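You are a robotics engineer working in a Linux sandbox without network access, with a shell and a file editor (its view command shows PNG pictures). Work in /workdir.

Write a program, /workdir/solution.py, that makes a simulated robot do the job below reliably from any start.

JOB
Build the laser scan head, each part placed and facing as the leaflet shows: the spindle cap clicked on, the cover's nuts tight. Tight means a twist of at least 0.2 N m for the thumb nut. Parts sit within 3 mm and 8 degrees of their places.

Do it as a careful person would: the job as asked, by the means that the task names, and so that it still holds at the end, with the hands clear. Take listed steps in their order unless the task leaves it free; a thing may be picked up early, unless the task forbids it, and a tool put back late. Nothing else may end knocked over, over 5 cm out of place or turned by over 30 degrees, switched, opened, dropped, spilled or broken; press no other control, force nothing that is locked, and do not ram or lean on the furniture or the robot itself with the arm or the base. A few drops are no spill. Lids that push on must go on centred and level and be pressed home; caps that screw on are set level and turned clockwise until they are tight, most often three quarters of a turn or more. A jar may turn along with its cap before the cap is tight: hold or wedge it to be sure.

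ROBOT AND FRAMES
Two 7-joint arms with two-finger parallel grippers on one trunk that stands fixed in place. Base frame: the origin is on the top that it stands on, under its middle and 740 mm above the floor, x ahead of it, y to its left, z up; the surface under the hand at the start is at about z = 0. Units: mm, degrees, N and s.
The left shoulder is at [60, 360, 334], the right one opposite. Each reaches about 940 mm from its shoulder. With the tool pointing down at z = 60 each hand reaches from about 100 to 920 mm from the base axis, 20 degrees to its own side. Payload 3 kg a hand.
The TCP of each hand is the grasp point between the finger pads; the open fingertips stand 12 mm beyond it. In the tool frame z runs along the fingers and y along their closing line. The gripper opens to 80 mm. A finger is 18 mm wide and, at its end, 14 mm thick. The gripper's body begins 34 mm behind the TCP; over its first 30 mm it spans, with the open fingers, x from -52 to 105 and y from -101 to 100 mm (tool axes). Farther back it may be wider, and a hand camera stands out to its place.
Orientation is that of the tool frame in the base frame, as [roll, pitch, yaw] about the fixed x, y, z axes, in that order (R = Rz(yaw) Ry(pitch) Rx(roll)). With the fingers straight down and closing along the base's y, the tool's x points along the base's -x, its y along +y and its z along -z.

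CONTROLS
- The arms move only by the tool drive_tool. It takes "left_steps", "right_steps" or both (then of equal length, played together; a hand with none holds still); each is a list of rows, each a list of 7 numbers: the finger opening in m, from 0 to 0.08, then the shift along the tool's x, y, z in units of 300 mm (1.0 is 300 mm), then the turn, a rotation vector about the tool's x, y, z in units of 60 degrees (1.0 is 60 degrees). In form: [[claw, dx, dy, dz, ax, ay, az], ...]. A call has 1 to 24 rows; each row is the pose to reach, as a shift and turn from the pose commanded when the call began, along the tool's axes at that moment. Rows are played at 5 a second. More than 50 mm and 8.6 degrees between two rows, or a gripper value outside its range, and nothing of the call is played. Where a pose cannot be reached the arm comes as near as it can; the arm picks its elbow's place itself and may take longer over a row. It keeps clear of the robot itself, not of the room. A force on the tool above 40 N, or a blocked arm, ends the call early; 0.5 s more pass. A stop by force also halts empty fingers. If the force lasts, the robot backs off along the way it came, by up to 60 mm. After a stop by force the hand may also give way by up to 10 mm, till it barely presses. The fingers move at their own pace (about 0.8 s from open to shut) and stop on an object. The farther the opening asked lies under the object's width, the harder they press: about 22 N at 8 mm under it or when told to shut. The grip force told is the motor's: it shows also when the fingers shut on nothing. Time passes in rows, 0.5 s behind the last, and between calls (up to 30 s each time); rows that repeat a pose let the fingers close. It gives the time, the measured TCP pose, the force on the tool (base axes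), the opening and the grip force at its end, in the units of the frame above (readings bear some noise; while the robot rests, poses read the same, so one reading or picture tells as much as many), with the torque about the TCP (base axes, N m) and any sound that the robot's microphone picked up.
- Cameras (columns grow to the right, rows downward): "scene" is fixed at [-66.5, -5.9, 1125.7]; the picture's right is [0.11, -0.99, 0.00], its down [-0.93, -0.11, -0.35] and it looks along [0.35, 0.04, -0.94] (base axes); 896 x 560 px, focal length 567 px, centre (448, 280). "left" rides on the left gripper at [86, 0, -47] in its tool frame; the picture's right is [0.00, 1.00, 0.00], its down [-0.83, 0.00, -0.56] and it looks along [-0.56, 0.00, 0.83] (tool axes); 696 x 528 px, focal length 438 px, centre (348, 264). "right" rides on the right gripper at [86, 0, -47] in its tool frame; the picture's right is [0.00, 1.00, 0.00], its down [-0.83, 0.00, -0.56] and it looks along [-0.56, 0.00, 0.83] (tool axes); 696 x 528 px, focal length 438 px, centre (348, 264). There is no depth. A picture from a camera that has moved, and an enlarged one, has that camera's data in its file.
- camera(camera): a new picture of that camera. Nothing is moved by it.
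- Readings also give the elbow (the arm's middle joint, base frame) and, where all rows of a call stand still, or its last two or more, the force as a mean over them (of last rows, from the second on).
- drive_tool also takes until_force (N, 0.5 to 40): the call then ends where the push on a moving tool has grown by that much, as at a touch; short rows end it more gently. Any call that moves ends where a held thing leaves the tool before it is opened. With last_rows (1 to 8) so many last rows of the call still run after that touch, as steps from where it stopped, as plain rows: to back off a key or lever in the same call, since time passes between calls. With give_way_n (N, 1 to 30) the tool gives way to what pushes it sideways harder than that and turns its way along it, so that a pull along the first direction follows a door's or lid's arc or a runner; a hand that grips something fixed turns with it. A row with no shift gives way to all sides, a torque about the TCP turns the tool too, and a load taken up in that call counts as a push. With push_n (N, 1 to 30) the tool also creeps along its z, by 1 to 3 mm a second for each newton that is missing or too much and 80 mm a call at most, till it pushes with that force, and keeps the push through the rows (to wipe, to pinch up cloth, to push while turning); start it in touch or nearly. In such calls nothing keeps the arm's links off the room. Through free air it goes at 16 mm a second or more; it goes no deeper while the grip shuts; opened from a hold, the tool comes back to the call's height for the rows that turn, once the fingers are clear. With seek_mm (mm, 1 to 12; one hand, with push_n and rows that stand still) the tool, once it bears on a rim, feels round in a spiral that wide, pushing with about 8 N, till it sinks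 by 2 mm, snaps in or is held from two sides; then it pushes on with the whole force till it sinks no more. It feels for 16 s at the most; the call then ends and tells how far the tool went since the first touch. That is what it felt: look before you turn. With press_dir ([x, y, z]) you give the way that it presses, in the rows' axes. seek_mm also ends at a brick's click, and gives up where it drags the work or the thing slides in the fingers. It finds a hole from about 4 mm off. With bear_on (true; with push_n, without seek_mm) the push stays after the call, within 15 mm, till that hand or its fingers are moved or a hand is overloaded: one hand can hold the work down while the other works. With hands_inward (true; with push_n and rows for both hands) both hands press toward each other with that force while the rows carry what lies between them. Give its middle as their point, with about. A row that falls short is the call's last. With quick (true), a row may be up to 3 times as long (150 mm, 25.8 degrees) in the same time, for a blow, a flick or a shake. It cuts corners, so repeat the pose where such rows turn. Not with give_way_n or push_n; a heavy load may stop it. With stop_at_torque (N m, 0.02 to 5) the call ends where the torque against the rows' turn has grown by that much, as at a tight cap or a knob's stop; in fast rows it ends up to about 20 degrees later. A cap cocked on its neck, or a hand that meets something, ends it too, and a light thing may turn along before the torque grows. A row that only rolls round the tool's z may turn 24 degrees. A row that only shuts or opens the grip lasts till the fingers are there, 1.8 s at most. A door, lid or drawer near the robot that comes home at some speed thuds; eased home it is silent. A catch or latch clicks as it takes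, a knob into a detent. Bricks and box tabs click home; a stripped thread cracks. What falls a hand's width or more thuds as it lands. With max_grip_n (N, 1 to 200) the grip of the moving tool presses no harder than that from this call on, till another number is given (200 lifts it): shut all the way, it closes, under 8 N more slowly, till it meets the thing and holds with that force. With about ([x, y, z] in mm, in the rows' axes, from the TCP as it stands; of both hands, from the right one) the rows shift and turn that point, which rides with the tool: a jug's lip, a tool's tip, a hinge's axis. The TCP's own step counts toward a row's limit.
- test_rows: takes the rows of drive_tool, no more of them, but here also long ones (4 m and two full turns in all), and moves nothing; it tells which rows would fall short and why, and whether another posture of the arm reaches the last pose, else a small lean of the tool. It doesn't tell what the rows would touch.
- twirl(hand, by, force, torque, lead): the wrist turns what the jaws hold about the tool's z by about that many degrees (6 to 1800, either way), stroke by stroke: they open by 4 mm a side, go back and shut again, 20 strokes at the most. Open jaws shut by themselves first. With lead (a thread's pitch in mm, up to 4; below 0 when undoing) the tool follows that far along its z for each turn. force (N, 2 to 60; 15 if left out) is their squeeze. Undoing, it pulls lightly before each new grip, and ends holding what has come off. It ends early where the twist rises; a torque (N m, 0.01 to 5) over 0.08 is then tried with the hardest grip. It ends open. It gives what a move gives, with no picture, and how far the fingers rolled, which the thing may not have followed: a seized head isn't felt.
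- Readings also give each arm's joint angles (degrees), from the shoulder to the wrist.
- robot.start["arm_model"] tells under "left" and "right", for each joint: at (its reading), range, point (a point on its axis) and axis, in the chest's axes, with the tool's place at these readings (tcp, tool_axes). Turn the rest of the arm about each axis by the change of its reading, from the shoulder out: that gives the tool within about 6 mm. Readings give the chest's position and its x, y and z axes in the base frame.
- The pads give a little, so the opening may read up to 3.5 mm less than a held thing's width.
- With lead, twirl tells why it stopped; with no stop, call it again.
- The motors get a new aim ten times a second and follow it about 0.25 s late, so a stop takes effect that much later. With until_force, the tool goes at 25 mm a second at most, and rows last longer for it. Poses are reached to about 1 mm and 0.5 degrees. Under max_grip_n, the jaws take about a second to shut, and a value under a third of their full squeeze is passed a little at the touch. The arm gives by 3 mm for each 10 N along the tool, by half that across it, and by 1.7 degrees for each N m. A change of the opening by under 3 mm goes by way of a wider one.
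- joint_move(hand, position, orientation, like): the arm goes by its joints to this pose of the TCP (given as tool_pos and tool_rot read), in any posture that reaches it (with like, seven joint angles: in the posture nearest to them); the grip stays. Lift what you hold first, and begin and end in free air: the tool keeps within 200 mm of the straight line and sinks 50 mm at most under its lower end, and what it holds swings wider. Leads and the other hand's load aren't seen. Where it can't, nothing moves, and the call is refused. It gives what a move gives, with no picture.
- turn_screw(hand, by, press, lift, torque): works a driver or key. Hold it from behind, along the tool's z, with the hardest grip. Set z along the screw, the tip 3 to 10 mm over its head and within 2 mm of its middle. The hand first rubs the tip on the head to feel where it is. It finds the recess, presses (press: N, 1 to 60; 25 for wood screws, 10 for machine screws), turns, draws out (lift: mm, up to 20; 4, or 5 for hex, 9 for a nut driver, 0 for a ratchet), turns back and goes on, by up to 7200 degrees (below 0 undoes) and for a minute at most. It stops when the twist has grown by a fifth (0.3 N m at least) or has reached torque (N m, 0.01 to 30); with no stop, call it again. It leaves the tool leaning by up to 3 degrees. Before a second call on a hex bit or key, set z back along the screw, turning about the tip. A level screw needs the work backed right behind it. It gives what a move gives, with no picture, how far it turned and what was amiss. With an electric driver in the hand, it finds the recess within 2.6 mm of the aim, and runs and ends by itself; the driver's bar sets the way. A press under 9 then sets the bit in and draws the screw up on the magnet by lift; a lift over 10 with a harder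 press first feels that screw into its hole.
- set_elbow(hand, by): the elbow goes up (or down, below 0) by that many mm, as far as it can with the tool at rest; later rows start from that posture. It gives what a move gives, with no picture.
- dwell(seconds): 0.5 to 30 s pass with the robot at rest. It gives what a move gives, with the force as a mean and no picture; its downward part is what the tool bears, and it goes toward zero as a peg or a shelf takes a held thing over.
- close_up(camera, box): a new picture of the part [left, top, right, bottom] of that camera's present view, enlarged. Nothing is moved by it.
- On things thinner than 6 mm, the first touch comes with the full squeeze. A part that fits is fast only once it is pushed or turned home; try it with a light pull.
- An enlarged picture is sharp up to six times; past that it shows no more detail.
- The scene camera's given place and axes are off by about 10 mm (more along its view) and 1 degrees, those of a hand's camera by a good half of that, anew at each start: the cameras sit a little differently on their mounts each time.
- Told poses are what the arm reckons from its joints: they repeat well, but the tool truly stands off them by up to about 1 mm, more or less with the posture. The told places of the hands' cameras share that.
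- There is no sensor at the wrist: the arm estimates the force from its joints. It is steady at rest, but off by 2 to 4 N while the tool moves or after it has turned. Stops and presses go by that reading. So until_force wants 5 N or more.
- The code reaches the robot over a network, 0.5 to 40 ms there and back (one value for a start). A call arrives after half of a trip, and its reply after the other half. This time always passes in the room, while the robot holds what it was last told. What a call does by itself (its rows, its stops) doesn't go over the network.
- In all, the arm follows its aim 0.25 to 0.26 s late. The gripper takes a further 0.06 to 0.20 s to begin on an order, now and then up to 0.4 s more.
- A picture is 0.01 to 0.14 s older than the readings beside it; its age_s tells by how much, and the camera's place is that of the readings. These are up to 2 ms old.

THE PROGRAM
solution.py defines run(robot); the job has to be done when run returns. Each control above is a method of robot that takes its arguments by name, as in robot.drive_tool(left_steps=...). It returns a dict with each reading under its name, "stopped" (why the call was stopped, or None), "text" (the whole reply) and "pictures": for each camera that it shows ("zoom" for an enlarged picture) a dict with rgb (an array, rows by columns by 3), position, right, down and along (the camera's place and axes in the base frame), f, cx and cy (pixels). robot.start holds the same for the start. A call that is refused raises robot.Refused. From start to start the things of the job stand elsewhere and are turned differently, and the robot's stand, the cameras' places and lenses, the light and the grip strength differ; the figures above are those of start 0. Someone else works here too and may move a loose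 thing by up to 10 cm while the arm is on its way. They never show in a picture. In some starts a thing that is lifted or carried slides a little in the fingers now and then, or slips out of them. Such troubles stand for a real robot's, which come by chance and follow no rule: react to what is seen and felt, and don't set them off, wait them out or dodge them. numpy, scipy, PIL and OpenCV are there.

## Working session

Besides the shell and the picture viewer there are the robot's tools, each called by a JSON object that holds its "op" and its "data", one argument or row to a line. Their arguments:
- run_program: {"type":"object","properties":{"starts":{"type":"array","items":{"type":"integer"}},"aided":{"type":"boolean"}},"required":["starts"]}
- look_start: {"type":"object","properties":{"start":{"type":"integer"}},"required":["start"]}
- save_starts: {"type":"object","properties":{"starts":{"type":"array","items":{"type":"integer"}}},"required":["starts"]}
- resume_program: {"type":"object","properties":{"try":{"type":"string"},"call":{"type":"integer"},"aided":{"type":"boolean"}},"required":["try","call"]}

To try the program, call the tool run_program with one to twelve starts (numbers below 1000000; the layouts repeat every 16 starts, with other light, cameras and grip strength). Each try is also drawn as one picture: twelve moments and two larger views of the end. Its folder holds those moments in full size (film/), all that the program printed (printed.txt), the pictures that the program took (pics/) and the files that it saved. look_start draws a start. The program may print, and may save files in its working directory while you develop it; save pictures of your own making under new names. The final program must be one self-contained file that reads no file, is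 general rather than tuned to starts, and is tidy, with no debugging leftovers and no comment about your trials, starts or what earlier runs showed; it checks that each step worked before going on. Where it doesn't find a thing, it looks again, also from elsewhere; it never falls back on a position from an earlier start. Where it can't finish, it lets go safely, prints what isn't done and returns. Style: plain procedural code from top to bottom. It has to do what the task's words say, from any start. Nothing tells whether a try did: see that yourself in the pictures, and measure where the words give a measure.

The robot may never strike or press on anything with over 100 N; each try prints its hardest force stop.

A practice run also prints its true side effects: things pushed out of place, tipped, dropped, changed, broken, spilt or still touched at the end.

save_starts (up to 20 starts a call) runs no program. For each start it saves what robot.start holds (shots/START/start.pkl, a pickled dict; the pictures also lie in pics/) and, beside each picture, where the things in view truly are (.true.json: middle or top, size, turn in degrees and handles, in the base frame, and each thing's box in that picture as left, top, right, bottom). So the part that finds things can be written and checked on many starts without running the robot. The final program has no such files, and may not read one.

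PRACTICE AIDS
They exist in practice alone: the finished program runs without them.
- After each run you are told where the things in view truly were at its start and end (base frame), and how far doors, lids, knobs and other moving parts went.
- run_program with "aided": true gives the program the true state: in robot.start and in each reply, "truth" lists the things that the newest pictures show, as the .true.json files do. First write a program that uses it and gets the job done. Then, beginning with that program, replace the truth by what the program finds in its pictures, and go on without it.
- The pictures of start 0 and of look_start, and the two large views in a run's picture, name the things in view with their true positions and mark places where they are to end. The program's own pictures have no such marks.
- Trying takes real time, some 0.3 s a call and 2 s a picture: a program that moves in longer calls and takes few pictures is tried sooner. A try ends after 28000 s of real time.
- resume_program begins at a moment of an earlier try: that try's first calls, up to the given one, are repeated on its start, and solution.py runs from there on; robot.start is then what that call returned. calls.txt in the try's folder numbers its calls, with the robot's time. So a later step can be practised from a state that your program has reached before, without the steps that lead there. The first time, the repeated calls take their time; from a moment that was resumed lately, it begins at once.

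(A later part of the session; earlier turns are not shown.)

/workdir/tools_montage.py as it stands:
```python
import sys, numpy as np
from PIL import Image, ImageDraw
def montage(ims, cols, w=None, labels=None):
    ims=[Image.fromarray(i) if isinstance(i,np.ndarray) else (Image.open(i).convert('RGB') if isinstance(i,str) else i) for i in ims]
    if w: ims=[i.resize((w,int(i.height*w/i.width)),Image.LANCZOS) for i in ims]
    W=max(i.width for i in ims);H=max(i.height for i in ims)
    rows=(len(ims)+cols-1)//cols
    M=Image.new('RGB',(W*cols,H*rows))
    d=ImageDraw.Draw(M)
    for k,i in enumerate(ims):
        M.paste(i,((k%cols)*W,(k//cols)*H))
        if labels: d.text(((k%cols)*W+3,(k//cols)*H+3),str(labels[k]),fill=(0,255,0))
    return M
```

```bash
cd /workdir && cat src/65_plans.py src/62_lost.py
```

```text
# ---------------------------------------------------------------- planning grips

HOVER = 90
OPEN_BY, LOOSEN_BY = (11, 5), 8
UP = np.array([0.0, 0.0, HOVER])

# How far the fingers lean, and how far they stay short of the grip's place, so that their tips alone hold the part.
LEANS = [(lean, 0) for lean in (0, 15, -15, 30, -30, 42, -42, 50)] + [(lean, 7) for lean in (30, -30, 36, -36, 44, 52)]
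TURNING_LEANS = (0, 15, -15, 30, -30, -36, -41, 41, 48, 54, 60)


def grips(kind, placed):
    """Ways to grip a part that is upright or nearly so: (cost, tool pose, width)."""
    ways = []
    for like in like_poses(kind, placed):
        for cost, position, yaw, width in GRIPS[kind]:
            for lean, short in LEANS:
                for flip in (0, 180)[:1 + SYMMETRY[kind] % 2]:
                    tool = downward(position, yaw + flip, lean)
                    offset = -short * unit([*tool[:2, 2], 0]) + (0, 0, max(0, 2.3 - apply(tool, FINGER)[:, 2].min()))
                    ways.append((cost + abs(lean) / 6 + short, like @ shift(*offset) @ tool, width))
    return ways


def headroom(up):
    """How high the TCP must stay above the bench with this direction of the tool upward."""
    return max(2.3 - (FINGER @ up).min(), 5 - (HAND_MODEL["corners"] @ up).min())


def closing_poses(kind, placed):
    """Tool poses at a part's weight in which the fingers close across it, level or nearly so: (cost, tool pose).

    They close on its faces where they can, else across its axis on its edges.
    """
    across = turn(z=bearing(placed[:3, 2]))[:3, 1]
    faces = [placed[:3, 2]] + [(like @ turn(z=yaw))[:3, 1] for like in like_poses(kind, placed) for _, _, yaw, _ in GRIPS[kind]]
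    lines = []
    for cost, line in [(0, across)] * (SYMMETRY[kind] > 6) + [(0, line) for line in faces] + [(12, across)]:
        if abs(line[2]) < 0.65 and all(abs(line @ known) < 0.94 for _, known in lines):
            lines.append((cost, line))
    return [(cost, shift(*apply(placed, WEIGHTS[kind])) @ turn(z=bearing(line) - 90) @ turn(x=np.degrees(np.arcsin(line[2]))) @ downward((0, 0, 0), flip, lean))
            for cost, line in lines for flip in (0, 180) for lean in TURNING_LEANS]


def pad_places(body):
    """Where both pads bear on a part whose points are given in the tool's axes: the TCP's offsets, the widths and the costs."""
    offsets = box(np.arange(-30, 31, 3), (0,), np.arange(-36, 21, 2))
    across, along = np.abs(body[:, :1] - offsets[:, 0]), body[:, 2:] - offsets[:, 2]
    between, on_pad = (across < 12) & (along < 14.5), (across < 8.5) & (np.abs(along - 1) < 10)
    high, low = np.where(between, body[:, 1:2], -99).max(0), np.where(between, body[:, 1:2], 99).min(0)
    contact = np.minimum((on_pad & (body[:, 1:2] > high - 1)).sum(0), (on_pad & (body[:, 1:2] < low + 1)).sum(0))
    offsets[:, 1] = (low + high) / 2
    good = (contact >= 4) & (high - low < 65) & (high - low > 9) & (np.where(across < 34, along, 0).min(0) > -30)
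    return offsets[good], (high - low)[good], 30 / contact[good] + np.linalg.norm(offsets[good], axis=1) / 20


def turning_grips(cell, name):
    """Ways to grip a part however it lies and set it down with another lean: (cost, tool pose, width, its pose then, its rest)."""
    kind, placed, scene, ways = kind_of(name), cell["things"][name], surroundings(cell, [name]), []
    for cost, tool in closing_poses(kind, placed):
        body = apply(inverse(tool) @ placed, BODIES[kind])
        offsets, widths, costs = pad_places(body)
        costs = np.where(apply(tool, offsets)[:, 2] > headroom(tool[2, :3]), cost + costs + (180 - tilt_of(tool)) / 20, np.inf)
        room = {}
        for second in TURNING_LEANS if np.isfinite(costs).any() else ():
            after = downward((0, 0, 0), 0, second)
            turned = after @ inverse(tool) @ placed
            rest, angle = settles_in(kind, turned[2, :3])
            clear = np.isfinite(costs) & (offsets @ after[2, :3] - (body @ after[2, :3]).min() > headroom(after[2, :3]))
            for k in sorted(np.flatnonzero(clear), key=costs.item) if rest is not None else ():
                if k not in room:
                    room[k] = hand_clearance(cell, scene, tool @ shift(*offsets[k]), widths[k] + min(OPEN_BY))
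                if room[k] > 2:
                    ways.append((costs[k] + abs(second) / 20 + angle / 5, tool @ shift(*offsets[k]), widths[k], lying(kind, turned), rest))
                    break
    return ways


def shifted(tool, offsets):
    return [shift(*offset) @ tool for offset in offsets]


def passes(scene, corners, offsets, margin=3.5):
    """Whether a convex load can be shifted through these offsets; what it touches where it lies does not count."""
    def outside(corners):
        planes = ConvexHull(corners).equations
        return (points @ planes[:, :3].T + planes[:, 3]).max(1)

    points = scene.data[scene.query_ball_point(corners.mean(0), np.linalg.norm(np.ptp(corners, axis=0)) / 2 + np.abs(offsets).max() + 20)]
    points = points[outside(corners) > 4]
    return all(outside(np.vstack([corners + a, corners + b])).min(initial=9) > margin for a, b in zip([np.zeros(3), *offsets], offsets))


def ways_out(scene, corners, back):
    """How a load can be lifted away, as (cost, offsets): straight back, after a step from under what overhangs it, or grazing it."""
    if passes(scene, corners, [back]):
        return [(0, [back])]
    steps = [np.r_[step, length / 4] for length in (10, 45) for step in ring(length, 12)]
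    return [(1, [step, step + back]) for step in steps if passes(scene, corners, [step, step + back])] + [(3, [back])] * passes(scene, corners, [back], -1)


def room_for(cell, scene, path, opening):
    """How much room the gripper has on straight lines through some poses."""
    least = np.inf
    for start, end in zip(path, path[1:]):
        for share in (1, 0.75, 0.5, 0.25, 0):
            if least > 0:
                least = min(least, hand_clearance(cell, scene, start + share * (end - start), opening))
    return least


def stance(cell, hand, scene, path, opening):
    """How hard it is for the hand to go through some poses, and from which posture it does so best."""
    room = room_for(cell, scene, path, opening)
    failures = [gap(path[1], failed)[1] for side, failed in cell["refused"] if side == hand and gap(path[1], failed)[0] < 10]
    if room < 2 or min(failures, default=180) < 10:
        return np.inf, None
    cost, posture = choose_posture(cell, hand, scene, path, 4)
    return cost + (max(0, 9 - room) / 4) ** 2 + 2 * len(failures), posture


def way_down(name, tool):
    """The poses that the tool goes through to set a part down; a nut on its stud is also turned."""
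    turns = (15, 30) if kind_of(name) == "thumb nut" and tool[2, 3] > STUD_TOP else ()
    return [shift(*UP) @ tool, tool] + [tool @ turn(z=angle) for angle in turns]


def parked(cell):
    """The cell as it will be when the idle arm has made room."""
    return {**cell, "readings": {hand + "_joint angles": PARKED for hand in HANDS}}


def plan_taking(cell, hand, scene, name, tool, width):
    """How the hand best comes down to a grip and lifts the part away; None if it can't."""
    corners = apply(cell["things"][name], HULLS[kind_of(name)])
    for more in OPEN_BY:
        for back in [-HOVER * tool[:3, 2], UP][:1 + (tilt_of(tool) < 175)]:
            for snag, way in ways_out(scene, corners, back) if room_for(cell, scene, shifted(tool, [back, 0 * UP]), width + more) > 2 else ():
                cost, posture = stance(cell, hand, scene, shifted(tool, [back, 0 * UP, *way[:-1]]), width + more)
                if np.isfinite(cost):
                    return {"cost": cost + snag + max(OPEN_BY) - more, "hand": hand, "name": name, "grip": inverse(cell["things"][name]) @ tool,
                            "width": width, "opening": width + more, "posture": posture, "back": back, "way": way}
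    return None


def choose_plan(cell, name, options, limit=np.inf):
    """The hand, the grip and the posture with which a part is best moved; options are (cost, tool pose, width, goal poses)."""
    cell, scene = parked(cell), surroundings(cell, [name])
    known, best = {}, None

    def once(task, hand, tool, width):
        key = (task, hand, width, (tool.round(2) + 0.0).tobytes())
        if key not in known:
            known[key] = task(hand, tool, width)
        return known[key]

    def taking(hand, tool, width):
        return plan_taking(cell, hand, scene, name, tool, width)

    def putting(hand, tool, width):
        return stance(cell, hand, scene, way_down(name, tool), width + LOOSEN_BY)[0]

    for cost, tool, width, goals in sorted(options, key=lambda option: option[0]):
        for hand in HANDS if cost + 0.5 < limit else ():
            plan = once(taking, hand, tool, width)
            if plan and cost + plan["cost"] < limit:
                costs = [cost + plan["cost"] + once(putting, hand, goal @ plan["grip"], width) for goal in goals]
                if min(costs) < limit:
                    best, limit = {**plan, "cost": min(costs), "goal": goals[np.argmin(costs)]}, min(costs)
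    return best


def plan_seating(cell, name, limit=np.inf):
    """A plan to take an upright part straight to its place. A nut is gripped from right above, so that it can be turned."""
    kind = kind_of(name)
    goals = like_poses(kind, cell["things"]["chassis"] @ HOMES[name])
    plan = choose_plan(cell, name, [(cost, tool, width, goals) for cost, tool, width in grips(kind, cell["things"][name])
                                    if kind != "thumb nut" or tilt_of(inverse(cell["things"][name]) @ tool) > 178], limit)
    return plan and {**plan, "deed": "seat"}


def free_spots(cell, name, near):
    """Roomy places on the bench to stand a part on, each as a list of poses, the best first; near is where it comes from."""
    spots = box(np.arange(200, 541, 20), np.arange(-520, 521, 20), (25,))
    spots = spots[np.min([np.linalg.norm(spots[:, :2] - arm["shoulder"][:2], axis=1) for arm in cell["arms"].values()], 0) > 280]
    room = np.minimum(surroundings(cell, [name]).query(spots)[0], wall_distance(cell, spots + (0, 0, 500)) - 40) - MODELS[kind_of(name)]["radius"]
    worth = np.minimum(room, 90) - np.linalg.norm(spots - near, axis=1) / 20 - np.linalg.norm(spots - cell["things"]["chassis"][:3, 3], axis=1) / 12
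    chosen = []
    for spot in spots[np.argsort(-worth)][room[np.argsort(-worth)] > 25]:
        if len(chosen) < 4 and all(np.linalg.norm(spot - taken) > 100 for taken in chosen):
            chosen.append(spot)
    return [[shift(*spot[:2]) @ turn(z=yaw) for yaw in range(0, 360, 45)] for spot in chosen]


def with_seating(cell, plan, limit):
    """A plan that moves a part on the bench, with the cost of seating it afterwards added; None above the limit."""
    after = plan and plan_seating({**cell, "things": {**cell["things"], plan["name"]: plan["goal"]}}, plan["name"], limit - plan["cost"])
    return after and {**plan, "cost": plan["cost"] + after["cost"]}


def plan_moving(cell, name, limit=np.inf):
    """A plan to stand a part on a free spot from which it is easy to seat."""
    placed, best = cell["things"][name], None
    for spot in free_spots(cell, name, placed[:3, 3]):
        plan = with_seating(cell, choose_plan(cell, name, [(*grip, spot) for grip in grips(kind_of(name), placed)], limit), limit)
        if plan:
            best, limit = {**plan, "deed": "stand"}, plan["cost"] - 2
    return best


def rests_on_bench(kind, placed):
    return bool(apply(placed, HULLS[kind])[:, 2].min() < 5 and settles_in(kind, placed[2, :3])[1] < 6)


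def plan_turning(cell, name, ways, spot, limit=np.inf):
    """A plan to set a part down on a spot by one of these turning grips, the nearer to upright the better."""
    return choose_plan(cell, name, [(cost + tilt_of(rest) / 10, tool, width, [goal @ turned for goal in spot])
                                    for cost, tool, width, turned, rest in ways], limit)


def plan_righting(cell, name):
    """A plan to turn a fallen part toward upright, or else to lay it where there is room to do so."""
    def more_upright(cell):
        return [way for way in turning_grips(cell, name) if tilt_of(way[4]) < max(tilt_of(cell["things"][name]) - 20, 1)]

    placed = cell["things"][name]
    spots = free_spots(cell, name, placed[:3, 3])[:2]
    ways = more_upright(cell) if rests_on_bench(kind_of(name), placed) else turning_grips(cell, name)
    plan = next(filter(None, (plan_turning(cell, name, ways, spot, 50) for spot in spots)), None)
    ways = [] if plan else [way for way in turning_grips(cell, name) if abs(tilt_of(way[4]) - tilt_of(placed)) <= 20]
    for spot in spots if ways else ():
        rest = min(ways, key=lambda way: way[0])[3]
        for goal in spot:
            after = {**cell, "things": {**cell["things"], name: goal @ rest}}
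            if not plan and plan_turning(after, name, more_upright(after), spot, 30):
                plan = choose_plan(cell, name, [(cost, tool, width, [goal @ facing(turned, rest)]) for cost, tool, width, turned, _ in ways])
    return plan and {**plan, "deed": "turn"}


def plan_pushing(cell, name, limit=np.inf):
    """A plan to push the cover by the side of its handle to where that is easier to grip."""
    placed, scene, best = cell["things"][name], surroundings(cell, [name]), None
    for like in like_poses(name, placed):
        for distance in (35, 55, 80):
            push = distance * like[:3, 1]
            for flip, lean in [(90, 0), (90, -15), (90, -30), (-90, 0), (-90, 15), (-90, 30)] * passes(scene, apply(placed, HULLS[name]), [push]):
                tool = downward(apply(like, (0, -23 - abs(lean) / 5, 20 + abs(lean) / 12)), yaw_of(like) + flip, lean)
                way = [push + 5 * like[:3, 1], push + UP]
                for hand in HANDS:
                    cost, posture = stance(parked(cell), hand, scene, shifted(tool, [UP, 0 * UP, *way]), 30)
                    plan = cost < limit and with_seating(cell, {
                        "cost": cost + abs(lean) / 10, "hand": hand, "name": name, "grip": inverse(placed) @ tool, "opening": 30,
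                        "posture": posture, "back": UP, "way": way, "goal": shift(*push) @ placed, "deed": "push"}, limit)
                    if plan:
                        best, limit = plan, plan["cost"] - 1
    return best


def plan_for(cell, name):
    """What to do with a part to get it seated: to seat it, to move it to where that is easier, or to right it."""
    plan = None
    if tilt_of(cell["things"][name]) < 35:
        plan = plan_seating(cell, name)
        if plan is None or plan["cost"] > 9:
            plan = (plan_pushing if name == "clear cover" else plan_moving)(cell, name, plan["cost"] - 3 if plan else np.inf) or plan
    return plan or plan_righting(cell, name)


def next_move(cell, name):
    """The same, or a plan to clear a neighbour away if those are what stands in the way."""
    things, plan = cell["things"], plan_for(cell, name)
    apart = {thing: gap(things[thing], things[name])[0] for thing in HOMES if thing in things and thing not in (name, *cell["built"])}
    neighbours = [thing for thing in sorted(apart, key=apart.get) if apart[thing] < MODELS[kind_of(name)]["radius"] + 140]
    if plan is None and neighbours and plan_for({**cell, "things": {thing: things[thing] for thing in things if thing not in neighbours}}, name):
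        plan = next(filter(None, (plan_moving(cell, thing) for thing in neighbours if tilt_of(things[thing]) < 8)), None)
    return plan


# ---------------------------------------------------------------- finding a part that has been moved or has fallen

def look_closely(cell, point, distance):
    """Sharp views of a point from up to four sides, by the hand that takes them most easily."""
    (_, tools), hand = min(((poses_round(cell, hand, point, distance, (-10,) * 4), hand) for hand in HANDS), key=lambda r: r[0][0])
    make_way(cell, hand)
    return [take_sharp_view(cell, hand) for tool in tools if reach(cell, hand, tool)]


def search_rests(views, kind, spot, span, step, rests):
    """Searches for a part in some rests, on a floor 15 mm under the spot. Returns (score, pose), the best first."""
    model = MODELS[kind]
    options = [(model, [shift(z=spot[2] - 15) @ turn(z=first + more) @ rest for more in np.arange(0, 90, 250 * step / model["radius"])])
               for rest in rests for first in (0, 90, 180, 270)]
    return sorted((result for result in search(views, options, spot, span, step) if result[1] is not None), key=lambda r: -r[0])


def how_it_lies(cell, views, name, spots, span, leaning=False):
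    """The pose in which a part best matches close views round some spots: (worth, quality, pose)."""
    kind, results = kind_of(name), [(-np.inf, 0.0, None)]
    model, twins = MODELS[kind], [placed for thing, placed in cell["things"].items() if kind_of(thing) == kind]
    for spot in spots:
        spread = (4, 4, 5, 12, 12, 8) if leaning or spot[2] > 20 else (4, 4, 0.5, 1, 1, 8)
        for _, placed in search_rests(views, kind, spot, span, 1.2, (LEANING if leaning else RESTS)[kind])[:8]:
            placed, quality = fit(model, views, placed, spread, (4, 4, *CLOSING_IN), screens(cell, name), pose(apply(placed, model["middle"])))
            (score, _), = search(views, [(model, [shift(*-placed[:2, 3]) @ placed])], (*placed[:2, 3], spot[2]), 1.3, 1.2)
            if all(np.linalg.norm(apply(placed, model["middle"]) - apply(twin, model["middle"])) > 12 for twin in twins):
                results.append((score + 3000 * quality, quality, placed))
    for r in sorted(results[1:], key=lambda r: -r[0])[:2]: note("  lies", leaning, name, round(max(r[0], -9999) - 3000 * r[1]), round(r[1], 2), r[2][2, :3], against(cell, name, r[2]))  # DEV
    return max(results, key=lambda r: r[0])


def inspect(cell, name, spot):
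    """Looks for a part closely at a spot, however it may lie or lean. Tells whether it is there."""
    cell["things"].pop(name, None)
    checkpoint(cell)  # DEV
    views = look_closely(cell, spot, 220 + MODELS[kind_of(name)]["radius"])
    worth, quality, placed = how_it_lies(cell, views, name, [spot], 25)
    if quality < 0.7:
        leaning = how_it_lies(cell, views, name, [spot], 25, True)
        worth, quality, placed = leaning if leaning[0] > worth + 300 else (worth, quality, placed)
    if quality > 0.42 and worth > 1900:
        cell["things"][name] = level(placed, placed[2, 3]) if tilt_of(placed) < 4 else placed
    return name in cell["things"]


def locate(cell, name):
    """Looks over the whole bench anew, and for this part also on the chassis. Tells whether it was found."""
    things, kind = cell["things"], kind_of(name)
    things.pop(name, None)
    checkpoint(cell)  # DEV
    views = look_round(cell)
    starts = things["chassis"], search_each(views, "chassis", standing("chassis", 6), (*things["chassis"][:2, 3], 15), 150, 4)[1]
    fits = [fit(MODELS["chassis"], views, start, (4, 4, 0.05, 0.05, 0.05, 2), (5, 4, *CLOSING_IN), screens(cell, "chassis")) for start in starts if start is not None]
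    note("chassis anew", [(round(q, 2), np.round(gap(p, things["chassis"]), 1).tolist()) for p, q in fits])  # DEV
    set_chassis(cell, level(fits[-1][0] if fits[-1][1] > fits[0][1] + 0.1 else fits[0][0]))
    find_parts(cell, views, [part for part in HOMES if part != name and part not in cell["built"]])
    leads = [result for spot in spots_of_interest(cell, views)[:8] for result in search_rests(views, kind, spot, 36, 1.8, RESTS[kind])[:1]]
    note("leads", name, [(round(s), p[:2, 3].round().tolist()) for s, p in sorted(leads, key=lambda r: -r[0])[:3]])  # DEV
    for score, placed in sorted(leads, key=lambda r: -r[0])[:3]:
        if score > 150 and inspect(cell, name, (*apply(placed, MODELS[kind]["middle"])[:2], 15)):
            return True
    floor = POST_TOP + COVER_THICKNESS if kind == "clear cover" or "clear cover" in cell["built"] else (PLATE_TOP + RIM_TOP) / 2
    spots = apply(things["chassis"], np.vstack([box((-100, 0, 100), (-45, 45), (floor,)), HOMES[name][:3, 3]]) + (0, 0, 15))
    _, quality, placed = how_it_lies(cell, look_closely(cell, spots[:-1].mean(0), 340), name, spots, 70)
    return quality > 0.3 and inspect(cell, name, (*apply(placed, MODELS[kind]["middle"])[:2], max(floor, apply(placed, HULLS[kind])[:, 2].min()) + 15))
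```

```bash
cd /workdir && cat src/60_survey.py src/45_views.py
```

```text
# ---------------------------------------------------------------- finding the things

# For each hand: places on the bench to look at, and the direction of the tool's x for it.
SURVEY = {"right": [(430, -300, 165), (270, -260, 0)], "left": [(440, 0, 180), (420, 380, 180), (260, 380, 0), (240, 40, -20)]}
ON_BENCH = (4, 4, 0.05, 0.05, 0.05, 8)
CLOSING_IN = (3, 2, 1.5, 1, 0.7, 0.5)


def make_way(cell, hand):
    """Gets ready to look with a hand: the other arm is out of the way, and its own fingers are out of the picture."""
    park(cell, other(hand))
    if grip_width(cell, hand) < 75 and not cell["held"][hand]:
        set_fingers(cell, hand, 80)


def look_round(cell):
    """Views of the whole bench; each round is taken from other places than the last."""
    along, turned = [(0, 0), (50, 35), (-30, -35)][cell["rounds"] % 3]
    cell["rounds"] += 1
    views = []
    for hand, stops in SURVEY.items():
        make_way(cell, hand)
        for x, y, yaw in stops:
            if any(reach(cell, hand, looking_at((x, y + along, 0), yaw + share * turned, 480, 15)) for share in (1, -1, 0)):
                views.append(take_sharp_view(cell, hand))
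    return views


def level(placed, height=0.0):
    return shift(*placed[:2, 3], height) @ turn(z=yaw_of(placed))


def set_chassis(cell, placed):
    cell["things"]["chassis"] = placed
    for name in cell["built"]:
        cell["things"][name] = placed @ HOMES[name]


def screens(cell, without):
    """The things that may hide another in a picture."""
    shown = [(MODELS[kind_of(name)], placed) for name, placed in cell["things"].items() if name not in (without, "leaflet")]
    return shown + [(MODELS[kind_of(held[0])], tool_pose(cell, hand) @ held[1]) for hand, held in cell["held"].items()
                    if held and held[0] != without]


def leave_out(views, name, placed):
    for view in views:
        blind(view, [apply(placed, corners) for corners in MODELS[kind_of(name)]["solids"]], 6 if name == "leaflet" else 3)


def search_each(views, kind, rests, centre, span, step):
    """Searches for a big thing view by view. Returns the best score, the pose and the view."""
    score, placed, view = max(((*search([view], [(MODELS[kind], rests)], centre, span, step)[0], view) for view in views), key=lambda r: r[0])
    return (score, placed, view) if score < 0 else (score, close_in([view], MODELS[kind], placed, 0.6 * step)[1], view)


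def find_chassis(cell, views):
    score, placed, _ = search_each(views, "chassis", standing("chassis", 6), (300, -45, 15), 330, 4)
    if score > 15000:
        set_chassis(cell, placed)
    return score > 15000


def find_room(cell, views):
    """Finds the leaflet, the wall behind it and the wall on the right."""
    leave_out(views, "chassis", cell["things"]["chassis"])
    score, placed, _ = search_each(views, "leaflet", [turn(z=yaw) for yaw in range(-110, -69, 2)], (640, 0, 5), 260, 4)
    if score > 4000:
        placed = fit(MODELS["leaflet"], views, placed, (8, 8, 0.1, 0.1, 0.1, 1.5), (10, 7, 5, 3))[0]
        cell["things"]["leaflet"] = placed
        cell["walls"][1] = np.array([-1, 0, 0, placed[0, 3] + 95])
    side, strength = right_wall(views)
    if strength > 0.3:
        cell["walls"][0] = np.array([0, 1, 0, -side - 8])


def poses_round(cell, hand, point, distance, leans):
    """Tool poses that look at a point from as many sides as there are leans, and how hard they are to take."""
    poses, total = [], 0.0
    for k, lean in enumerate(leans):
        for farther in (0, 80):
            options = [looking_at(point, 360 * k / len(leans) + more, distance + farther, lean + farther / 5) for more in (0, 20, -20)]
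            (cost, posture), tool = min(((free_posture(parked(cell), hand, tool), tool) for tool in options), key=lambda r: r[0][0])
            total += min(cost, 12)
            if np.isfinite(cost):
                poses.append((posture[6], tool))
                break
    return total, [tool for _, tool in sorted(poses, key=lambda r: r[0])]


def calibrate(cell, hand):
    """Works out how a hand's camera truly sits on its mount, from views of the chassis."""
    make_way(cell, hand)
    sightings = []
    for tool in poses_round(cell, hand, cell["things"]["chassis"][:3, 3], 300, (0, 28, 0, 28, 0))[1]:
        if reach(cell, hand, tool):
            view = take_view(cell, hand)
            rests = [turn(z=yaw_of(cell["things"]["chassis"]) + more) for more in (-3, 0, 3)]
            score, placed, _ = search_each([view], "chassis", rests, (*cell["things"]["chassis"][:2, 3], 15), 40, 3)
            if score < 10000:
                continue
            eye = view["camera"][:3, 3] - placed[:3, 3]
            placed, quality = max((fit(MODELS["chassis"], [view], shift(*unit(eye) * nearer) @ placed, (5, 5, 6, 1.2, 1.2, 1.5),
                                       (5, 4, 3, 2, 1.5, 1, 0.7, 0.5)) for nearer in (-8, 0, 8)), key=lambda r: r[1])
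            note("sighting", hand, round(score), round(quality, 2))  # DEV
            if quality > 0.45:
                sightings.append((view["told"], inverse(view["camera"]) @ placed))
    chassis = level(cell["things"]["chassis"])

    def misses(numbers):
        errors = [inverse(chassis @ nudge(numbers[6:])) @ told @ nudge(numbers[:6]) @ seen for told, seen in sightings]
        return np.concatenate([np.r_[error[:3, 3], 4 * turn_vector(error)] for error in errors]
                              + [numbers * (0.02, 0.02, 0.02, 0.3, 0.3, 0.3, 0, 0, 1.5, 10, 10, 0)])

    if len(sightings) < 3:
        return False
    numbers = least_squares(misses, np.zeros(12)).x
    worst = np.abs(misses(numbers)[:-12]).max()
    note("mount", hand, numbers, "worst", round(worst, 2))  # DEV
    cell["mounts"][hand] = nudge(numbers[:6])
    set_chassis(cell, level(chassis @ nudge(numbers[6:])))
    return worst < 1.6


def identify(views, spot):
    """Which small part stands near this spot: (score, kind, pose)."""
    results = search(views, [(MODELS[kind], standing(kind, 15)) for kind in SMALL_PARTS], spot, 36, 1.5)
    (score, placed), kind = max(zip(results, SMALL_PARTS), key=lambda r: r[0][0])
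    if score > 200:
        score, placed = close_in(views, MODELS[kind], placed, 1.5)
    return score, kind, placed


def is_there(views, name, placed):
    score, found = close_in(views, MODELS[kind_of(name)], placed, 1.5)
    return score > 250 and gap(found, placed)[0] < 8


def find_parts(cell, views, wanted):
    """Finds upright parts in views of the whole bench; what is known or found is left out of the views."""
    things = cell["things"]
    for view in views:
        place_camera(cell, view)
    doubted = {name: things.pop(name) for name in wanted if name in things and not is_there(views, name, things[name])}
    for name, placed in things.items():
        leave_out(views, name, placed)
    for centre in ((320, -330, 12), (320, 250, 12)):
        if "clear cover" in wanted and "clear cover" not in things:
            model = MODELS["clear cover"]
            (score, placed), = search(views, [(model, standing("clear cover", 3))], centre, 330, 2.5)
            if score > 1500:
                things["clear cover"] = level(fit(model, views, close_in(views, model, placed, 1.5)[1], ON_BENCH, (3, 2, 1.5, 1))[0])
                leave_out(views, "clear cover", things["clear cover"])
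    found = []
    for spot in spots_of_interest(cell, views) if any(name not in things for name in wanted) else ():
        if all(score < 600 or np.linalg.norm(spot - placed[:3, 3]) > MODELS[kind]["radius"] + 12 for score, kind, placed in found):
            found.append(identify(views, spot))
    for score, kind, placed in sorted(found, key=lambda r: -r[0]):
        names = [name for name in wanted if kind_of(name) == kind and name not in things]
        if score > 300 and names and all(np.linalg.norm(placed[:2, 3] - taken[:2, 3]) > 20 for taken in things.values()):
            things[names[0]] = level(fit(MODELS[kind], views, placed, ON_BENCH, (2, 1.5, 1), screens(cell, names[0]))[0])
            leave_out(views, names[0], things[names[0]])
            note(names[0], round(score), against(cell, names[0]))  # DEV
    if doubted: note("DOUBTED", list(doubted))  # DEV
    things.update(doubted | things)


def get_bearings(cell):
    """Finds the chassis and the room, calibrates both cameras, and finds the parts."""
    calibrated = set()
    for _ in range(4):
        views = look_round(cell)
        if find_chassis(cell, views):
            find_room(cell, views)
            calibrated |= {hand for hand in HANDS if hand not in calibrated and calibrate(cell, hand)}
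            if len(calibrated) == len(HANDS):
                for view in views:
                    place_camera(cell, view)
                find_room(cell, views)
                find_parts(cell, views, list(HOMES))
                return True
    return False
# ---------------------------------------------------------------- pictures

LENS = np.array([85.7, 0, -47.7])
SIGHT = np.array([-0.5616, 0, 0.8274])


def camera_offset(start, hand):
    """How far the told place of a hand's camera lies off that of its tool, beyond the mount's own measure."""
    tool = pose(start[hand + "_tool_pos"], Rotation.from_euler("xyz", start[hand + "_tool_rot"], degrees=True).as_matrix())
    return np.array(start["pictures"][hand]["position"]) - apply(tool, LENS)


def blind(view, solids, margin=0.0):
    """Marks the parts of a view where these convex solids show as of no use for a search."""
    for corners in solids:
        corners = apply(inverse(view["camera"]), corners[:, None] + margin * BALL_POINTS).reshape(-1, 3)
        if corners[:, 2].min() > 5:
            cv2.fillConvexPoly(view["clear"], cv2.convexHull(np.clip(project(view, corners), -2e4, 2e4).astype(np.int32)), 0)


def place_camera(cell, view):
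    """Works out where the view's camera stood, and which parts of the robot may be in its way."""
    view["camera"] = view["told"] @ cell["mounts"][view["hand"]]
    view["balls"] = np.vstack([np.c_[ball_centres(arm, view["joints"][hand])[0], BALL_RADIUS][BALL_LINK < (5 if hand == view["hand"] else 7)]
                               for hand, arm in cell["arms"].items()])
    view["screens"] = [(cell["stand"], np.eye(4))] + [(FINGER_MODEL, view["tool"] @ turn(z=side) @ shift(y=view["width"] / 2)) for side in (0, 180)]
    view["clear"] = np.ones(view["image"].shape[:2], np.uint8)
    blind(view, [ball[:3] + ball[3] * BALL_POINTS for ball in view["balls"]], 3)
    blind(view, [apply(placed, corners) for model, placed in view["screens"] for corners in model["solids"]], 2)


def make_view(cell, hand, picture):
    axes = Rotation.from_matrix(np.array([picture["right"], picture["down"], picture["along"]]).T).as_matrix()
    told = pose(np.array(picture["position"]) - cell["offsets"][hand], axes)
    image = cv2.GaussianBlur(picture["rgb"].astype(np.float32), (0, 0), 0.6)
    grain = np.median(np.linalg.norm(image[::3, 2::3][:, :200] - image[::3, :-2:3][:, :200], axis=2))
    view = {"hand": hand, "told": told, "image": image, "f": picture["f"], "noise": 1.0 + 0.6 * grain,
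            "centre": np.array([picture["cx"], picture["cy"]]) - 0.5, "tool": tool_pose(cell, hand),
            "width": grip_width(cell, hand), "joints": {side: joints_now(cell, side) for side in HANDS}}
    place_camera(cell, view)
    return view


def take_view(cell, hand):
    return make_view(cell, hand, call(cell, "camera", camera=hand)["pictures"][hand])


def join_pictures(first, second, axis):
    """Joins two pictures edge to edge; the brighter one is dimmed to the other's exposure."""
    a, b = first.take([-2, -1], axis).mean(axis), second.take([0, 1], axis).mean(axis)
    usable = (np.minimum(a, b) > 8) & (np.maximum(a, b) < 250)
    gain = np.array([np.median(a[ok, k] / b[ok, k]) if ok.sum() > 30 else np.nan for k, ok in enumerate(usable.T)])
    gain = np.where(np.isnan(gain), np.nanmedian(np.r_[gain, 1.0]), gain).astype(np.float32)
    return np.concatenate([first / gain, second] if gain.mean() > 1 else [first, second * gain], axis)


def take_sharp_view(cell, hand):
    """A view of twice the sharpness, put together from four enlarged quarters."""
    height, width = cell["picture size"][hand]
    quarters = [[call(cell, "close_up", camera=hand, box=[x, y, x + width // 2, y + height // 2])["pictures"]["zoom"]
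                 for x in (0, width // 2)] for y in (0, height // 2)]
    halves = [join_pictures(*(quarter["rgb"].astype(np.float32) for quarter in row), 1) for row in quarters]
    return make_view(cell, hand, dict(quarters[0][0], rgb=join_pictures(*halves, 0)))


def looking_at(point, yaw, distance, lean=0.0):
    """The tool pose whose camera has the point in the middle of its picture."""
    tool = downward((0, 0, 0), yaw, lean)
    return shift(*(np.asarray(point) - apply(tool, LENS + distance * SIGHT))) @ tool
```

```bash
cd /workdir && ls runs | tail -12 && ls runs/031_start98* && grep -n "PLAN\|REFUSED\|LOST\|click\|down \|lifted\|stood" runs/031_start98/printed.txt | sed -n 1,200p | cut -c1-220 | sed -n '/polygon/,/sensor/p'; cat dev/lib.py
```

```text
029_start89
029_start91
030_start83
031_start100
031_start101
031_start102
031_start103
031_start106
031_start96
031_start97
031_start98
031_start99
calls.txt
ck_106.pkl
ck_129.pkl
ck_152.pkl
ck_169.pkl
ck_192.pkl
ck_215.pkl
ck_222.pkl
ck_256.pkl
ck_265.pkl
ck_266.pkl
ck_267.pkl
ck_268.pkl
ck_291.pkl
ck_326.pkl
ck_336.pkl
ck_359.pkl
ck_393.pkl
ck_403.pkl
ck_426.pkl
ck_460.pkl
ck_469.pkl
ck_492.pkl
ck_526.pkl
ck_536.pkl
ck_569.pkl
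ck_57.pkl
ck_591.pkl
ck_614.pkl
ck_637.pkl
ck_660.pkl
ck_695.pkl
ck_769.pkl
ck_788.pkl
ck_82.pkl
film
film.png
log.pkl
notes.txt
pics
printed.txt
solution.py
import pickle,sys,glob,time,json,os
sys.path.insert(0,'/workdir')
for f in sorted(glob.glob('/workdir/src/*.py')): exec(compile(open(f).read(),f,'exec'))
exec(open('/workdir/dev/notes.py').read())
from tools_montage import montage
np.set_printoptions(precision=2,suppress=True,linewidth=170)
def load_log(path):
    f=open(path if path.endswith('.pkl') else f'/workdir/runs/{path}/log.pkl','rb'); log=[]
    while True:
        try: log+=pickle.load(f)
        except EOFError: return log
def unpack(r):
    if isinstance(r,str): return r
    r=dict(r); r['pictures']={k:dict(p,rgb=cv2.imdecode(p['rgb'],cv2.IMREAD_UNCHANGED)) for k,p in r['pictures'].items()}
    return r
class Refused(Exception): pass
class Replay:
    Refused=Refused
    def __init__(s,log): s.log=log; s.k=1; s.start=unpack(log[0][2])
    def __getattr__(s,name):
        def control(**a):
            n,_,r=s.log[s.k]
            if n!=name: raise SystemExit(f'replay diverged at call {s.k}: {name} vs logged {n}')
            s.k+=1
            if isinstance(r,str): raise Refused(r)
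            return unpack(r)
        return control
def bare_cell(robot): return set_up(robot)
def log_views(log):
    """all views of a log: (call number, view)"""
    robot=Replay(log); cell=bare_cell(robot); out=[]
    while robot.k<len(log):
        n,a,r=log[robot.k]; k=robot.k
        if n=='close_up' and a['box'][:2]==[0,0] and all(l[0]=='close_up' for l in log[k:k+4]): v=take_sharp_view(cell,a['camera'])
        elif n=='camera' and a['camera']!='scene': v=take_view(cell,a['camera'])
        else:
            robot.k+=1
            if not isinstance(r,str) and 'left_tool_pos' in r: cell['readings']=r
            continue
        v['call']=k; out.append(v)
    return cell,out
OFF={'laser module':4.8,'beam sensor':2.8}
def truth_of(log):
    T={}
    for n,a,r in log:
        if isinstance(r,str): continue
        for t in r.get('truth') or []:
            kind=t['name'].replace('scan head ','')
            P=shift(t['centre'][0],t['centre'][1],0)@turn(z=t['yaw'])@shift(-OFF.get(kind,0))
            T[(kind,round(t['centre'][0]),round(t['centre'][1])) if kind=='thumb nut' else (kind,)]=(kind,P)
    return list(T.values())
def u8(im): return np.clip(im+.5,0,255).astype(np.uint8)
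def overlay(view,items,crop=None,scale=1,colour=(0,255,255),im=None):
    im=u8(view['image']) if im is None else im
    if scale!=1: im=cv2.resize(im,None,fx=scale,fy=scale,interpolation=cv2.INTER_CUBIC)
    allp=[]
    for model,P in items:
        s,px,n=edge_points(view,model,P); px=(px+.5)*scale-.5; allp.append(px)
        for p,k in zip(px,n):
            t=np.array([k[1],-k[0]])*1.2
            cv2.line(im,tuple(((p-t)*16).astype(int)),tuple(((p+t)*16).astype(int)),colour,1,cv2.LINE_AA,4)
    if crop and allp and len(allp[0]):
        a=allp[0]; lo=np.maximum(a.min(0)-crop,0).astype(int); hi=(a.max(0)+crop).astype(int); im=im[lo[1]:hi[1],lo[0]:hi[0]]
    return im
def six(x): return shift(*x[:3])@turn(*x[3:6])
SURVEYS=[0,1,2,3,4,5,7,9,11,12,13,14]
def survey(s):
    log=load_log(f'009_start{s}'); cell,V=log_views(log); T=truth_of(log)
    cell['mounts']=pickle.load(open('/workdir/dev/survey_mounts.pkl','rb'))[s]
    for v in V: v['camera']=v['told']@cell['mounts'][v['hand']]
    return cell,V,T
def views_of(run,ck,base=None):
    """views of a (resumed) log with the calibration of a checkpoint"""
    log=load_log(run); cell=restore(None,f'/workdir/runs/{ck}.pkl'); robot=Replay(log); cell['robot']=robot; out={}
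    cell['readings']=log[0][2]; base=first_call(run) if base is None else base
    while robot.k<len(log):
        n,a,r=log[robot.k]; k=robot.k
        if n=='close_up' and a['box'][:2]==[0,0] and all(l[0]=='close_up' for l in log[k:k+4]): v=take_sharp_view(cell,a['camera'])
        elif n=='camera' and a['camera']!='scene': v=take_view(cell,a['camera'])
        else:
            robot.k+=1
            if not isinstance(r,str) and 'left_tool_pos' in r: cell['readings']=r
            continue
        v['truth']=r.get('truth'); out[k+base]=v
    return cell,out
def first_call(run):
    return int(open(f'/workdir/runs/{run}/calls.txt').read().split('\n')[-2].split()[0])-len(load_log(run))+1
```

```bash
cd /workdir && grep -n "" runs/031_start98/notes.txt | cut -c1-200 | sed -n '/PLAN polygon/,/PLAN beam sensor/p'; cat dev/notes.py; cat dev/wrap.py; cat dev/jj.py
```

```text
93:[192] PLAN polygon mirror ('polygon mirror', 'right', 'seat', 0.6, 57.8, 180, [57.0, 31.0, 0.0, 111.0, 0.0, 38.0, 42.0])
94:[199] find again polygon mirror 1198 0.85 at [400.66 159.88   0.37] yaw 44.9 tilt 0.0
95:[201] find again polygon mirror 1147 0.89 at [400.82 160.07   0.34] yaw 45.0 tilt 0.0
96:[203] shut 46.2 of 46.8 30.8
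97:[205] lifted 46.2 [2.1, -1.9, 1.1] None
98:[208] chassis 0.87 [ 0.08 -0.92 -0.4 ] [-0.19  0.09  0.13]
99:[208] hold 0.76 [ 0.13 -0.28  0.13] [-0.13 -0.08  0.04] at [359.23 -70.75 121.51] yaw 8.4 tilt 0.2
100:[210] chassis 0.88 [0.16 0.34 0.49] [ 0.18 -0.03  0.04]
101:[210] hold 0.83 [0.02 0.23 0.01] [0.01 0.01 0.01] at [359.19 -70.13  66.9 ] yaw 8.4 tilt 0.2
102:[212] down True [0.16 0.18 0.15] [-0.3, -2.2, 2.2] None
103:[215] chassis 0.75 [ 0.04 -0.29 -0.6 ] [-0.17  0.   -0.05]
104:[215] seated 0.95 [0.25 0.24 0.58] [-0.35 -0.19 -0.1 ] at [359.58 -70.4   31.36] yaw 8.4 tilt 0.2
105:[215] PLAN spindle cap ('spindle cap', 'right', 'seat', 2.8, 31.0, 180, [77.0, 23.0, 0.0, 125.0, 0.0, 32.0, 9.0])
106:[219] find again spindle cap 866 0.89 at [186.77 187.63  -0.01] yaw -0.5 tilt 0.0
107:[221] find again spindle cap -487 0.0 at [186.77 187.63  -0.01] yaw 0.3 tilt 0.0
108:[256] chassis anew [(0.7, [1.0, 0.1]), (0.69, [1.0, 0.1])]
109:[256] leads spindle cap [(1026, [157.0, 127.0]), (27, [258.0, 89.0]), (-25, [444.0, 206.0])]
110:[265]   lies False spindle cap 1025 0.87 [ 0. -0.  1.] at [156.24 125.76   0.34] yaw 56.3 tilt 0.2
111:[265]   lies False spindle cap 1013 0.87 [0. 0. 1.] at [156.24 125.76   0.34] yaw -33.7 tilt 0.2
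112:[265] PLAN spindle cap ('spindle cap', 'right', 'seat', 2.9, 31.0, 180, [79.0, 15.0, 0.0, 138.0, 0.0, 27.0, 90.0])
113:[266] REFUSED pick None
114:[266] PLAN spindle cap ('spindle cap', 'right', 'seat', 4.9, 31.0, 180, [79.0, 15.0, 0.0, 138.0, 0.0, 27.0, 67.0])
115:[267] REFUSED pick None
116:[267] PLAN spindle cap ('spindle cap', 'right', 'seat', 6.9, 31.0, 180, [79.0, 15.0, 0.0, 138.0, 0.0, 27.0, 45.0])
117:[268] REFUSED pick None
118:[268] PLAN spindle cap ('spindle cap', 'left', 'seat', 7.9, 31.0, 165, [49.0, -9.0, 22.0, 168.0, 2.0, 35.0, -10.0])
119:[277] find again spindle cap 848 0.89 at [156.53 126.18   0.52] yaw 56.2 tilt 0.0
120:[279] find again spindle cap 904 0.91 at [156.42 126.31   0.61] yaw 56.3 tilt 0.0
121:[281] shut 19.2 of 20 31.1
122:[283] lifted 19.2 [1.8, 2.5, -0.9] None
123:[287] hold 0.73 [-0.02 -0.12  0.32] [ 0.01 -0.   -0.02] at [156.36 125.64  90.  ] yaw 56.6 tilt 0.4
124:[289] stood True [-0.51  0.16 -0.14] [1.1, 0.4, -1.1]
125:[326] chassis anew [(0.62, [0.2, 0.2]), (0.62, [0.2, 0.2])]
126:[326] leads spindle cap [(1144, [156.0, 126.0]), (23, [269.0, 97.0]), (-46, [410.0, -113.0])]
127:[336]   lies False spindle cap 1025 0.89 [ 0. -0.  1.] at [155.4  125.25   0.16] yaw -33.6 tilt 0.1
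128:[336]   lies False spindle cap 1010 0.89 [-0. -0.  1.] at [155.39 125.24   0.17] yaw 73.1 tilt 0.2
129:[336] PLAN spindle cap ('spindle cap', 'left', 'seat', 7.9, 31.0, 165, [63.0, -8.0, 7.0, 168.0, -2.0, 35.0, -7.0])
130:[345] find again spindle cap 867 0.89 at [155.49 125.69   0.35] yaw -34.0 tilt 0.0
131:[347] find again spindle cap 895 0.89 at [155.62 125.94   0.61] yaw -34.0 tilt 0.0
132:[349] shut 19.2 of 20 30.7
133:[351] lifted 19.2 [0.3, 0.1, -0.4] None
134:[355] hold 0.8 [-0.02 -0.44  0.17] [ 0.05 -0.07  0.  ] at [155.04 125.28  89.55] yaw -33.3 tilt 0.3
135:[357] stood True [0.03 0.08 0.19] [0.8, -1.6, 1.7]
136:[393] chassis anew [(0.65, [0.1, 0.2]), (0.65, [0.1, 0.2])]
137:[393] leads spindle cap [(858, [156.0, 126.0]), (-40, [269.0, 96.0]), (-62, [137.0, -138.0])]
138:[403]   lies False spindle cap 1035 0.89 [-0. -0.  1.] at [155.7  124.72   0.24] yaw 56.0 tilt 0.2
139:[403]   lies False spindle cap 979 0.91 [-0.  0.  1.] at [155.68 124.74   0.26] yaw -143.4 tilt 0.1
140:[403] PLAN spindle cap ('spindle cap', 'left', 'seat', 7.9, 31.0, 165, [58.0, -8.0, 12.0, 168.0, -1.0, 35.0, -8.0])
141:[412] find again spindle cap 838 0.89 at [155.9  125.21   0.48] yaw 55.6 tilt 0.0
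142:[414] find again spindle cap 899 0.89 at [155.68 125.4    0.74] yaw 55.6 tilt 0.0
143:[416] shut 19.2 of 20 30.8
144:[418] lifted 19.2 [-0.1, 1.1, -4.8] None
145:[422] hold 0.76 [ 0.22 -0.32  0.6 ] [ 0.05 -0.01  0.01] at [154.93 124.92  89.82] yaw 56.0 tilt 0.4
146:[424] stood True [-0.12 -0.3  -0.12] [-1.9, -1.1, -2.0]
147:[460] chassis anew [(0.72, [0.4, 0.1]), (0.72, [0.4, 0.1])]
148:[460] leads spindle cap [(1063, [155.0, 125.0]), (34, [258.0, 98.0]), (-16, [444.0, 206.0])]
149:[469]   lies False spindle cap 1009 0.89 [0. 0. 1.] at [155.51 124.12   0.09] yaw -92.2 tilt 0.2
150:[469]   lies False spindle cap 1009 0.89 [-0. -0.  1.] at [155.53 124.12   0.07] yaw 110.8 tilt 0.2
151:[469] PLAN spindle cap ('spindle cap', 'left', 'seat', 7.7, 31.0, 165, [70.0, -9.0, -5.0, 169.0, 6.0, 34.0, 12.0])
152:[478] find again spindle cap 852 0.89 at [155.85 124.6    0.4 ] yaw -92.2 tilt 0.0
153:[480] find again spindle cap 883 0.89 at [155.54 124.46   0.72] yaw -92.9 tilt 0.0
154:[482] shut 19.0 of 20 31.0
155:[484] lifted 19.0 [1.7, -1.9, -2.5] None
156:[488] hold 0.84 [-0.05 -0.05 -0.09] [-0.02 -0.13 -0.04] at [155.43 123.9   89.99] yaw -92.2 tilt 0.2
157:[490] stood True [ 0.36 -0.78  0.1 ] [-0.8, 2.1, -2.0]
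158:[526] chassis anew [(0.64, [0.4, 0.3]), (0.64, [0.4, 0.3])]
159:[526] leads spindle cap [(1184, [156.0, 124.0]), (21, [269.0, 97.0]), (-46, [410.0, -113.0])]
160:[536]   lies False spindle cap 995 0.91 [-0.  0.  1.] at [156.03 123.31   0.2 ] yaw 178.0 tilt 0.3
161:[536]   lies False spindle cap 1037 0.89 [-0. -0.  1.] at [156.06 123.32   0.17] yaw 55.8 tilt 0.2
162:[536] PLAN spindle cap ('spindle cap', 'left', 'seat', 7.6, 31.0, 165, [73.0, -8.0, -9.0, 169.0, 6.0, 34.0, 12.0])
163:[545] find again spindle cap 869 0.89 at [156.21 123.62   0.37] yaw 177.3 tilt 0.0
164:[547] find again spindle cap 899 0.89 at [155.9  123.77   0.67] yaw 177.3 tilt 0.0
165:[549] shut 19.0 of 20 30.8
166:[551] lifted 19.0 [-1.5, 1.4, -1.0] None
167:[554] chassis 0.82 [-0.5  -0.19 -0.08] [ 0.05  0.09 -0.02]
168:[554] hold 0.85 [-0.06  0.06 -0.01] [-0.04 -0.05 -0.06] at [359.7  -70.29 135.77] yaw 166.0 tilt 0.3
169:[556] chassis 0.86 [ 0.14  0.2  -0.01] [0.02 0.08 0.02]
170:[556] hold 0.87 [ 0.16 -0.19  0.24] [-0.   -0.04 -0.02] at [358.88 -69.59  66.68] yaw 166.0 tilt 0.2
171:[558] down False [-0.17 -0.24  2.35] [-2.9, 1.6, 7.6] None
172:[563] click 25 None [ 0.43 -1.84 -6.32] [-9.2, 5.4, 24.7] None
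173:[566] click 30 None [ 1.43 -1.94 -6.72] [-4.9, 7.1, 30.3] None
174:[569] chassis 0.82 [-0.3   0.14 -0.24] [-0.02 -0.08  0.01]
175:[569] seated 0.89 [-0.08  0.    0.77] [ 0.03  0.21 -0.27] at [358.87 -69.54  45.52] yaw 165.8 tilt 0.1
176:[569] PLAN beam sensor ('beam sensor', 'right', 'stand', 4.2, 33.0, 180, [27.0, 28.0, 59.0, 135.0, -41.0, 37.0, -147.0])

# ---- development helpers (not part of the final program)
np.set_printoptions(precision=2, suppress=True, linewidth=200)
NOTES = open('notes.txt', 'w') if __name__ != '__main__' else __import__('sys').stdout
LOG = []
def now(): return BASE + sum(not isinstance(r, str) for _, _, r in LOG) - 1
def note(*a): print(f'[{now()}]', *a, file=NOTES, flush=True)
def true_pose(name, near):
    kind = kind_of(name)
    for n, a, r in reversed(LOG):
        if isinstance(r, str): continue
        c = [t for t in r.get('truth') or [] if t['name'].replace('scan head ', '') == kind]
        if c and (kind != 'thumb nut' or min(np.linalg.norm(np.array(t['centre'][:2]) - near[:2, 3]) for t in c) < 25):
            t = min(c, key=lambda t: np.linalg.norm(np.array(t['centre'][:2]) - near[:2, 3]))
            return shift(t['centre'][0], t['centre'][1], t['foot_top_z'][0]) @ turn(z=t['yaw']) @ shift(-{'laser module': 4.8, 'beam sensor': 2.8}.get(kind, 0)), t['tilt']
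def against(cell, name, placed=None):
    P = cell['things'][name] if placed is None else placed
    Q = true_pose(name, P)
    if Q is None: return f'at {P[:3, 3]} yaw {yaw_of(P):.1f} tilt {tilt_of(P):.1f}'
    sym = 360 / SYMMETRY.get(kind_of(name), 1)
    return f'off truth {P[:3, 3] - Q[0][:3, 3]} yaw {(yaw_of(P) - yaw_of(Q[0]) + sym / 2) % sym - sym / 2:.1f} tilt {tilt_of(P):.1f}/{Q[1]}'
BASE = 0
def checkpoint(cell):
    import pickle
    keep = {k: v for k, v in cell.items() if k not in ('robot', 'readings')}
    keep['readings'] = {k: v for k, v in cell['readings'].items() if k not in ('pictures', 'truth')}
    pickle.dump(keep, open(f'ck_{now()}.pkl', 'wb'))
def restore(robot, path):
    import pickle
    global BASE
    BASE = int(path.split('ck_')[1][:-4])
    cell = pickle.load(open(path, 'rb')); cell['robot'] = robot
    if 'keep off' not in cell:
        cell['keep off'] = cell['stand']; cell['stand'] = build([(c, GREY) for c in stand_solids(cell)], 4.0); cell['loose'] = set(FASTENERS) - set(cell['built'])
    return cell

# ---- development wrapper (not part of the final program)
_plain_run = run
def run(robot):
    import pickle, traceback, time, resource
    log, out = [], open('log.pkl', 'wb')
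    def keep(name, args, r):
        if not isinstance(r, str):
            r = dict(r)
            r['pictures'] = {k: dict(p, rgb=cv2.imencode('.png', p['rgb'], [cv2.IMWRITE_PNG_COMPRESSION, 1])[1]) for k, p in r.get('pictures', {}).items()}
        pickle.dump([(name, args, r)], out); out.flush()
        log.append((name, None, r if isinstance(r, str) else {'truth': r.get('truth')}))
    class Proxy:
        Refused = robot.Refused
        start = robot.start
        def __getattr__(self, name):
            def control(**args):
                try:
                    r = getattr(robot, name)(**args)
                except robot.Refused as e:
                    keep(name, args, str(e)); raise
                keep(name, args, r)
                return r
            return control
    keep('start', {}, robot.start)
    globals()['LOG'] = log
    try:
        _plain_run(Proxy())
    except Exception:
        traceback.print_exc(file=__import__('sys').stdout)
    print('cpu', round(time.process_time()), 'calls', len(log), 'MB', resource.getrusage(resource.RUSAGE_SELF).ru_maxrss // 1024)
exec(open('/workdir/dev/lib.py').read())
run,a,b=sys.argv[1],int(sys.argv[2]),int(sys.argv[3])
log=load_log(run); n=first_call(run)+sum(isinstance(r,str) for _,_,r in log)-1
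for name,args,r in log:
    n+=not isinstance(r,str)
    if a<=n<=b and not isinstance(r,str) and 'left_tool_pos' in r:
        h='left' if 'left_steps' in args else 'right'
        ch=[t for t in r.get('truth') or [] if 'chassis' in t['name']]
        print(n,r['t'],r[h+'_tool_pos'],r[h+'_tool_rot'][2],np.round(r[h+'_joint angles']).astype(int).tolist(),r[h+'_wrist_force'],r[h+'_grip_width'],[v for k,v in r.items() if 'allow' in k],(r['stopped'] or '')[:90],[(t['centre'],t['yaw']) for t in ch], [v for k,v in r.items() if 'short' in k])
```

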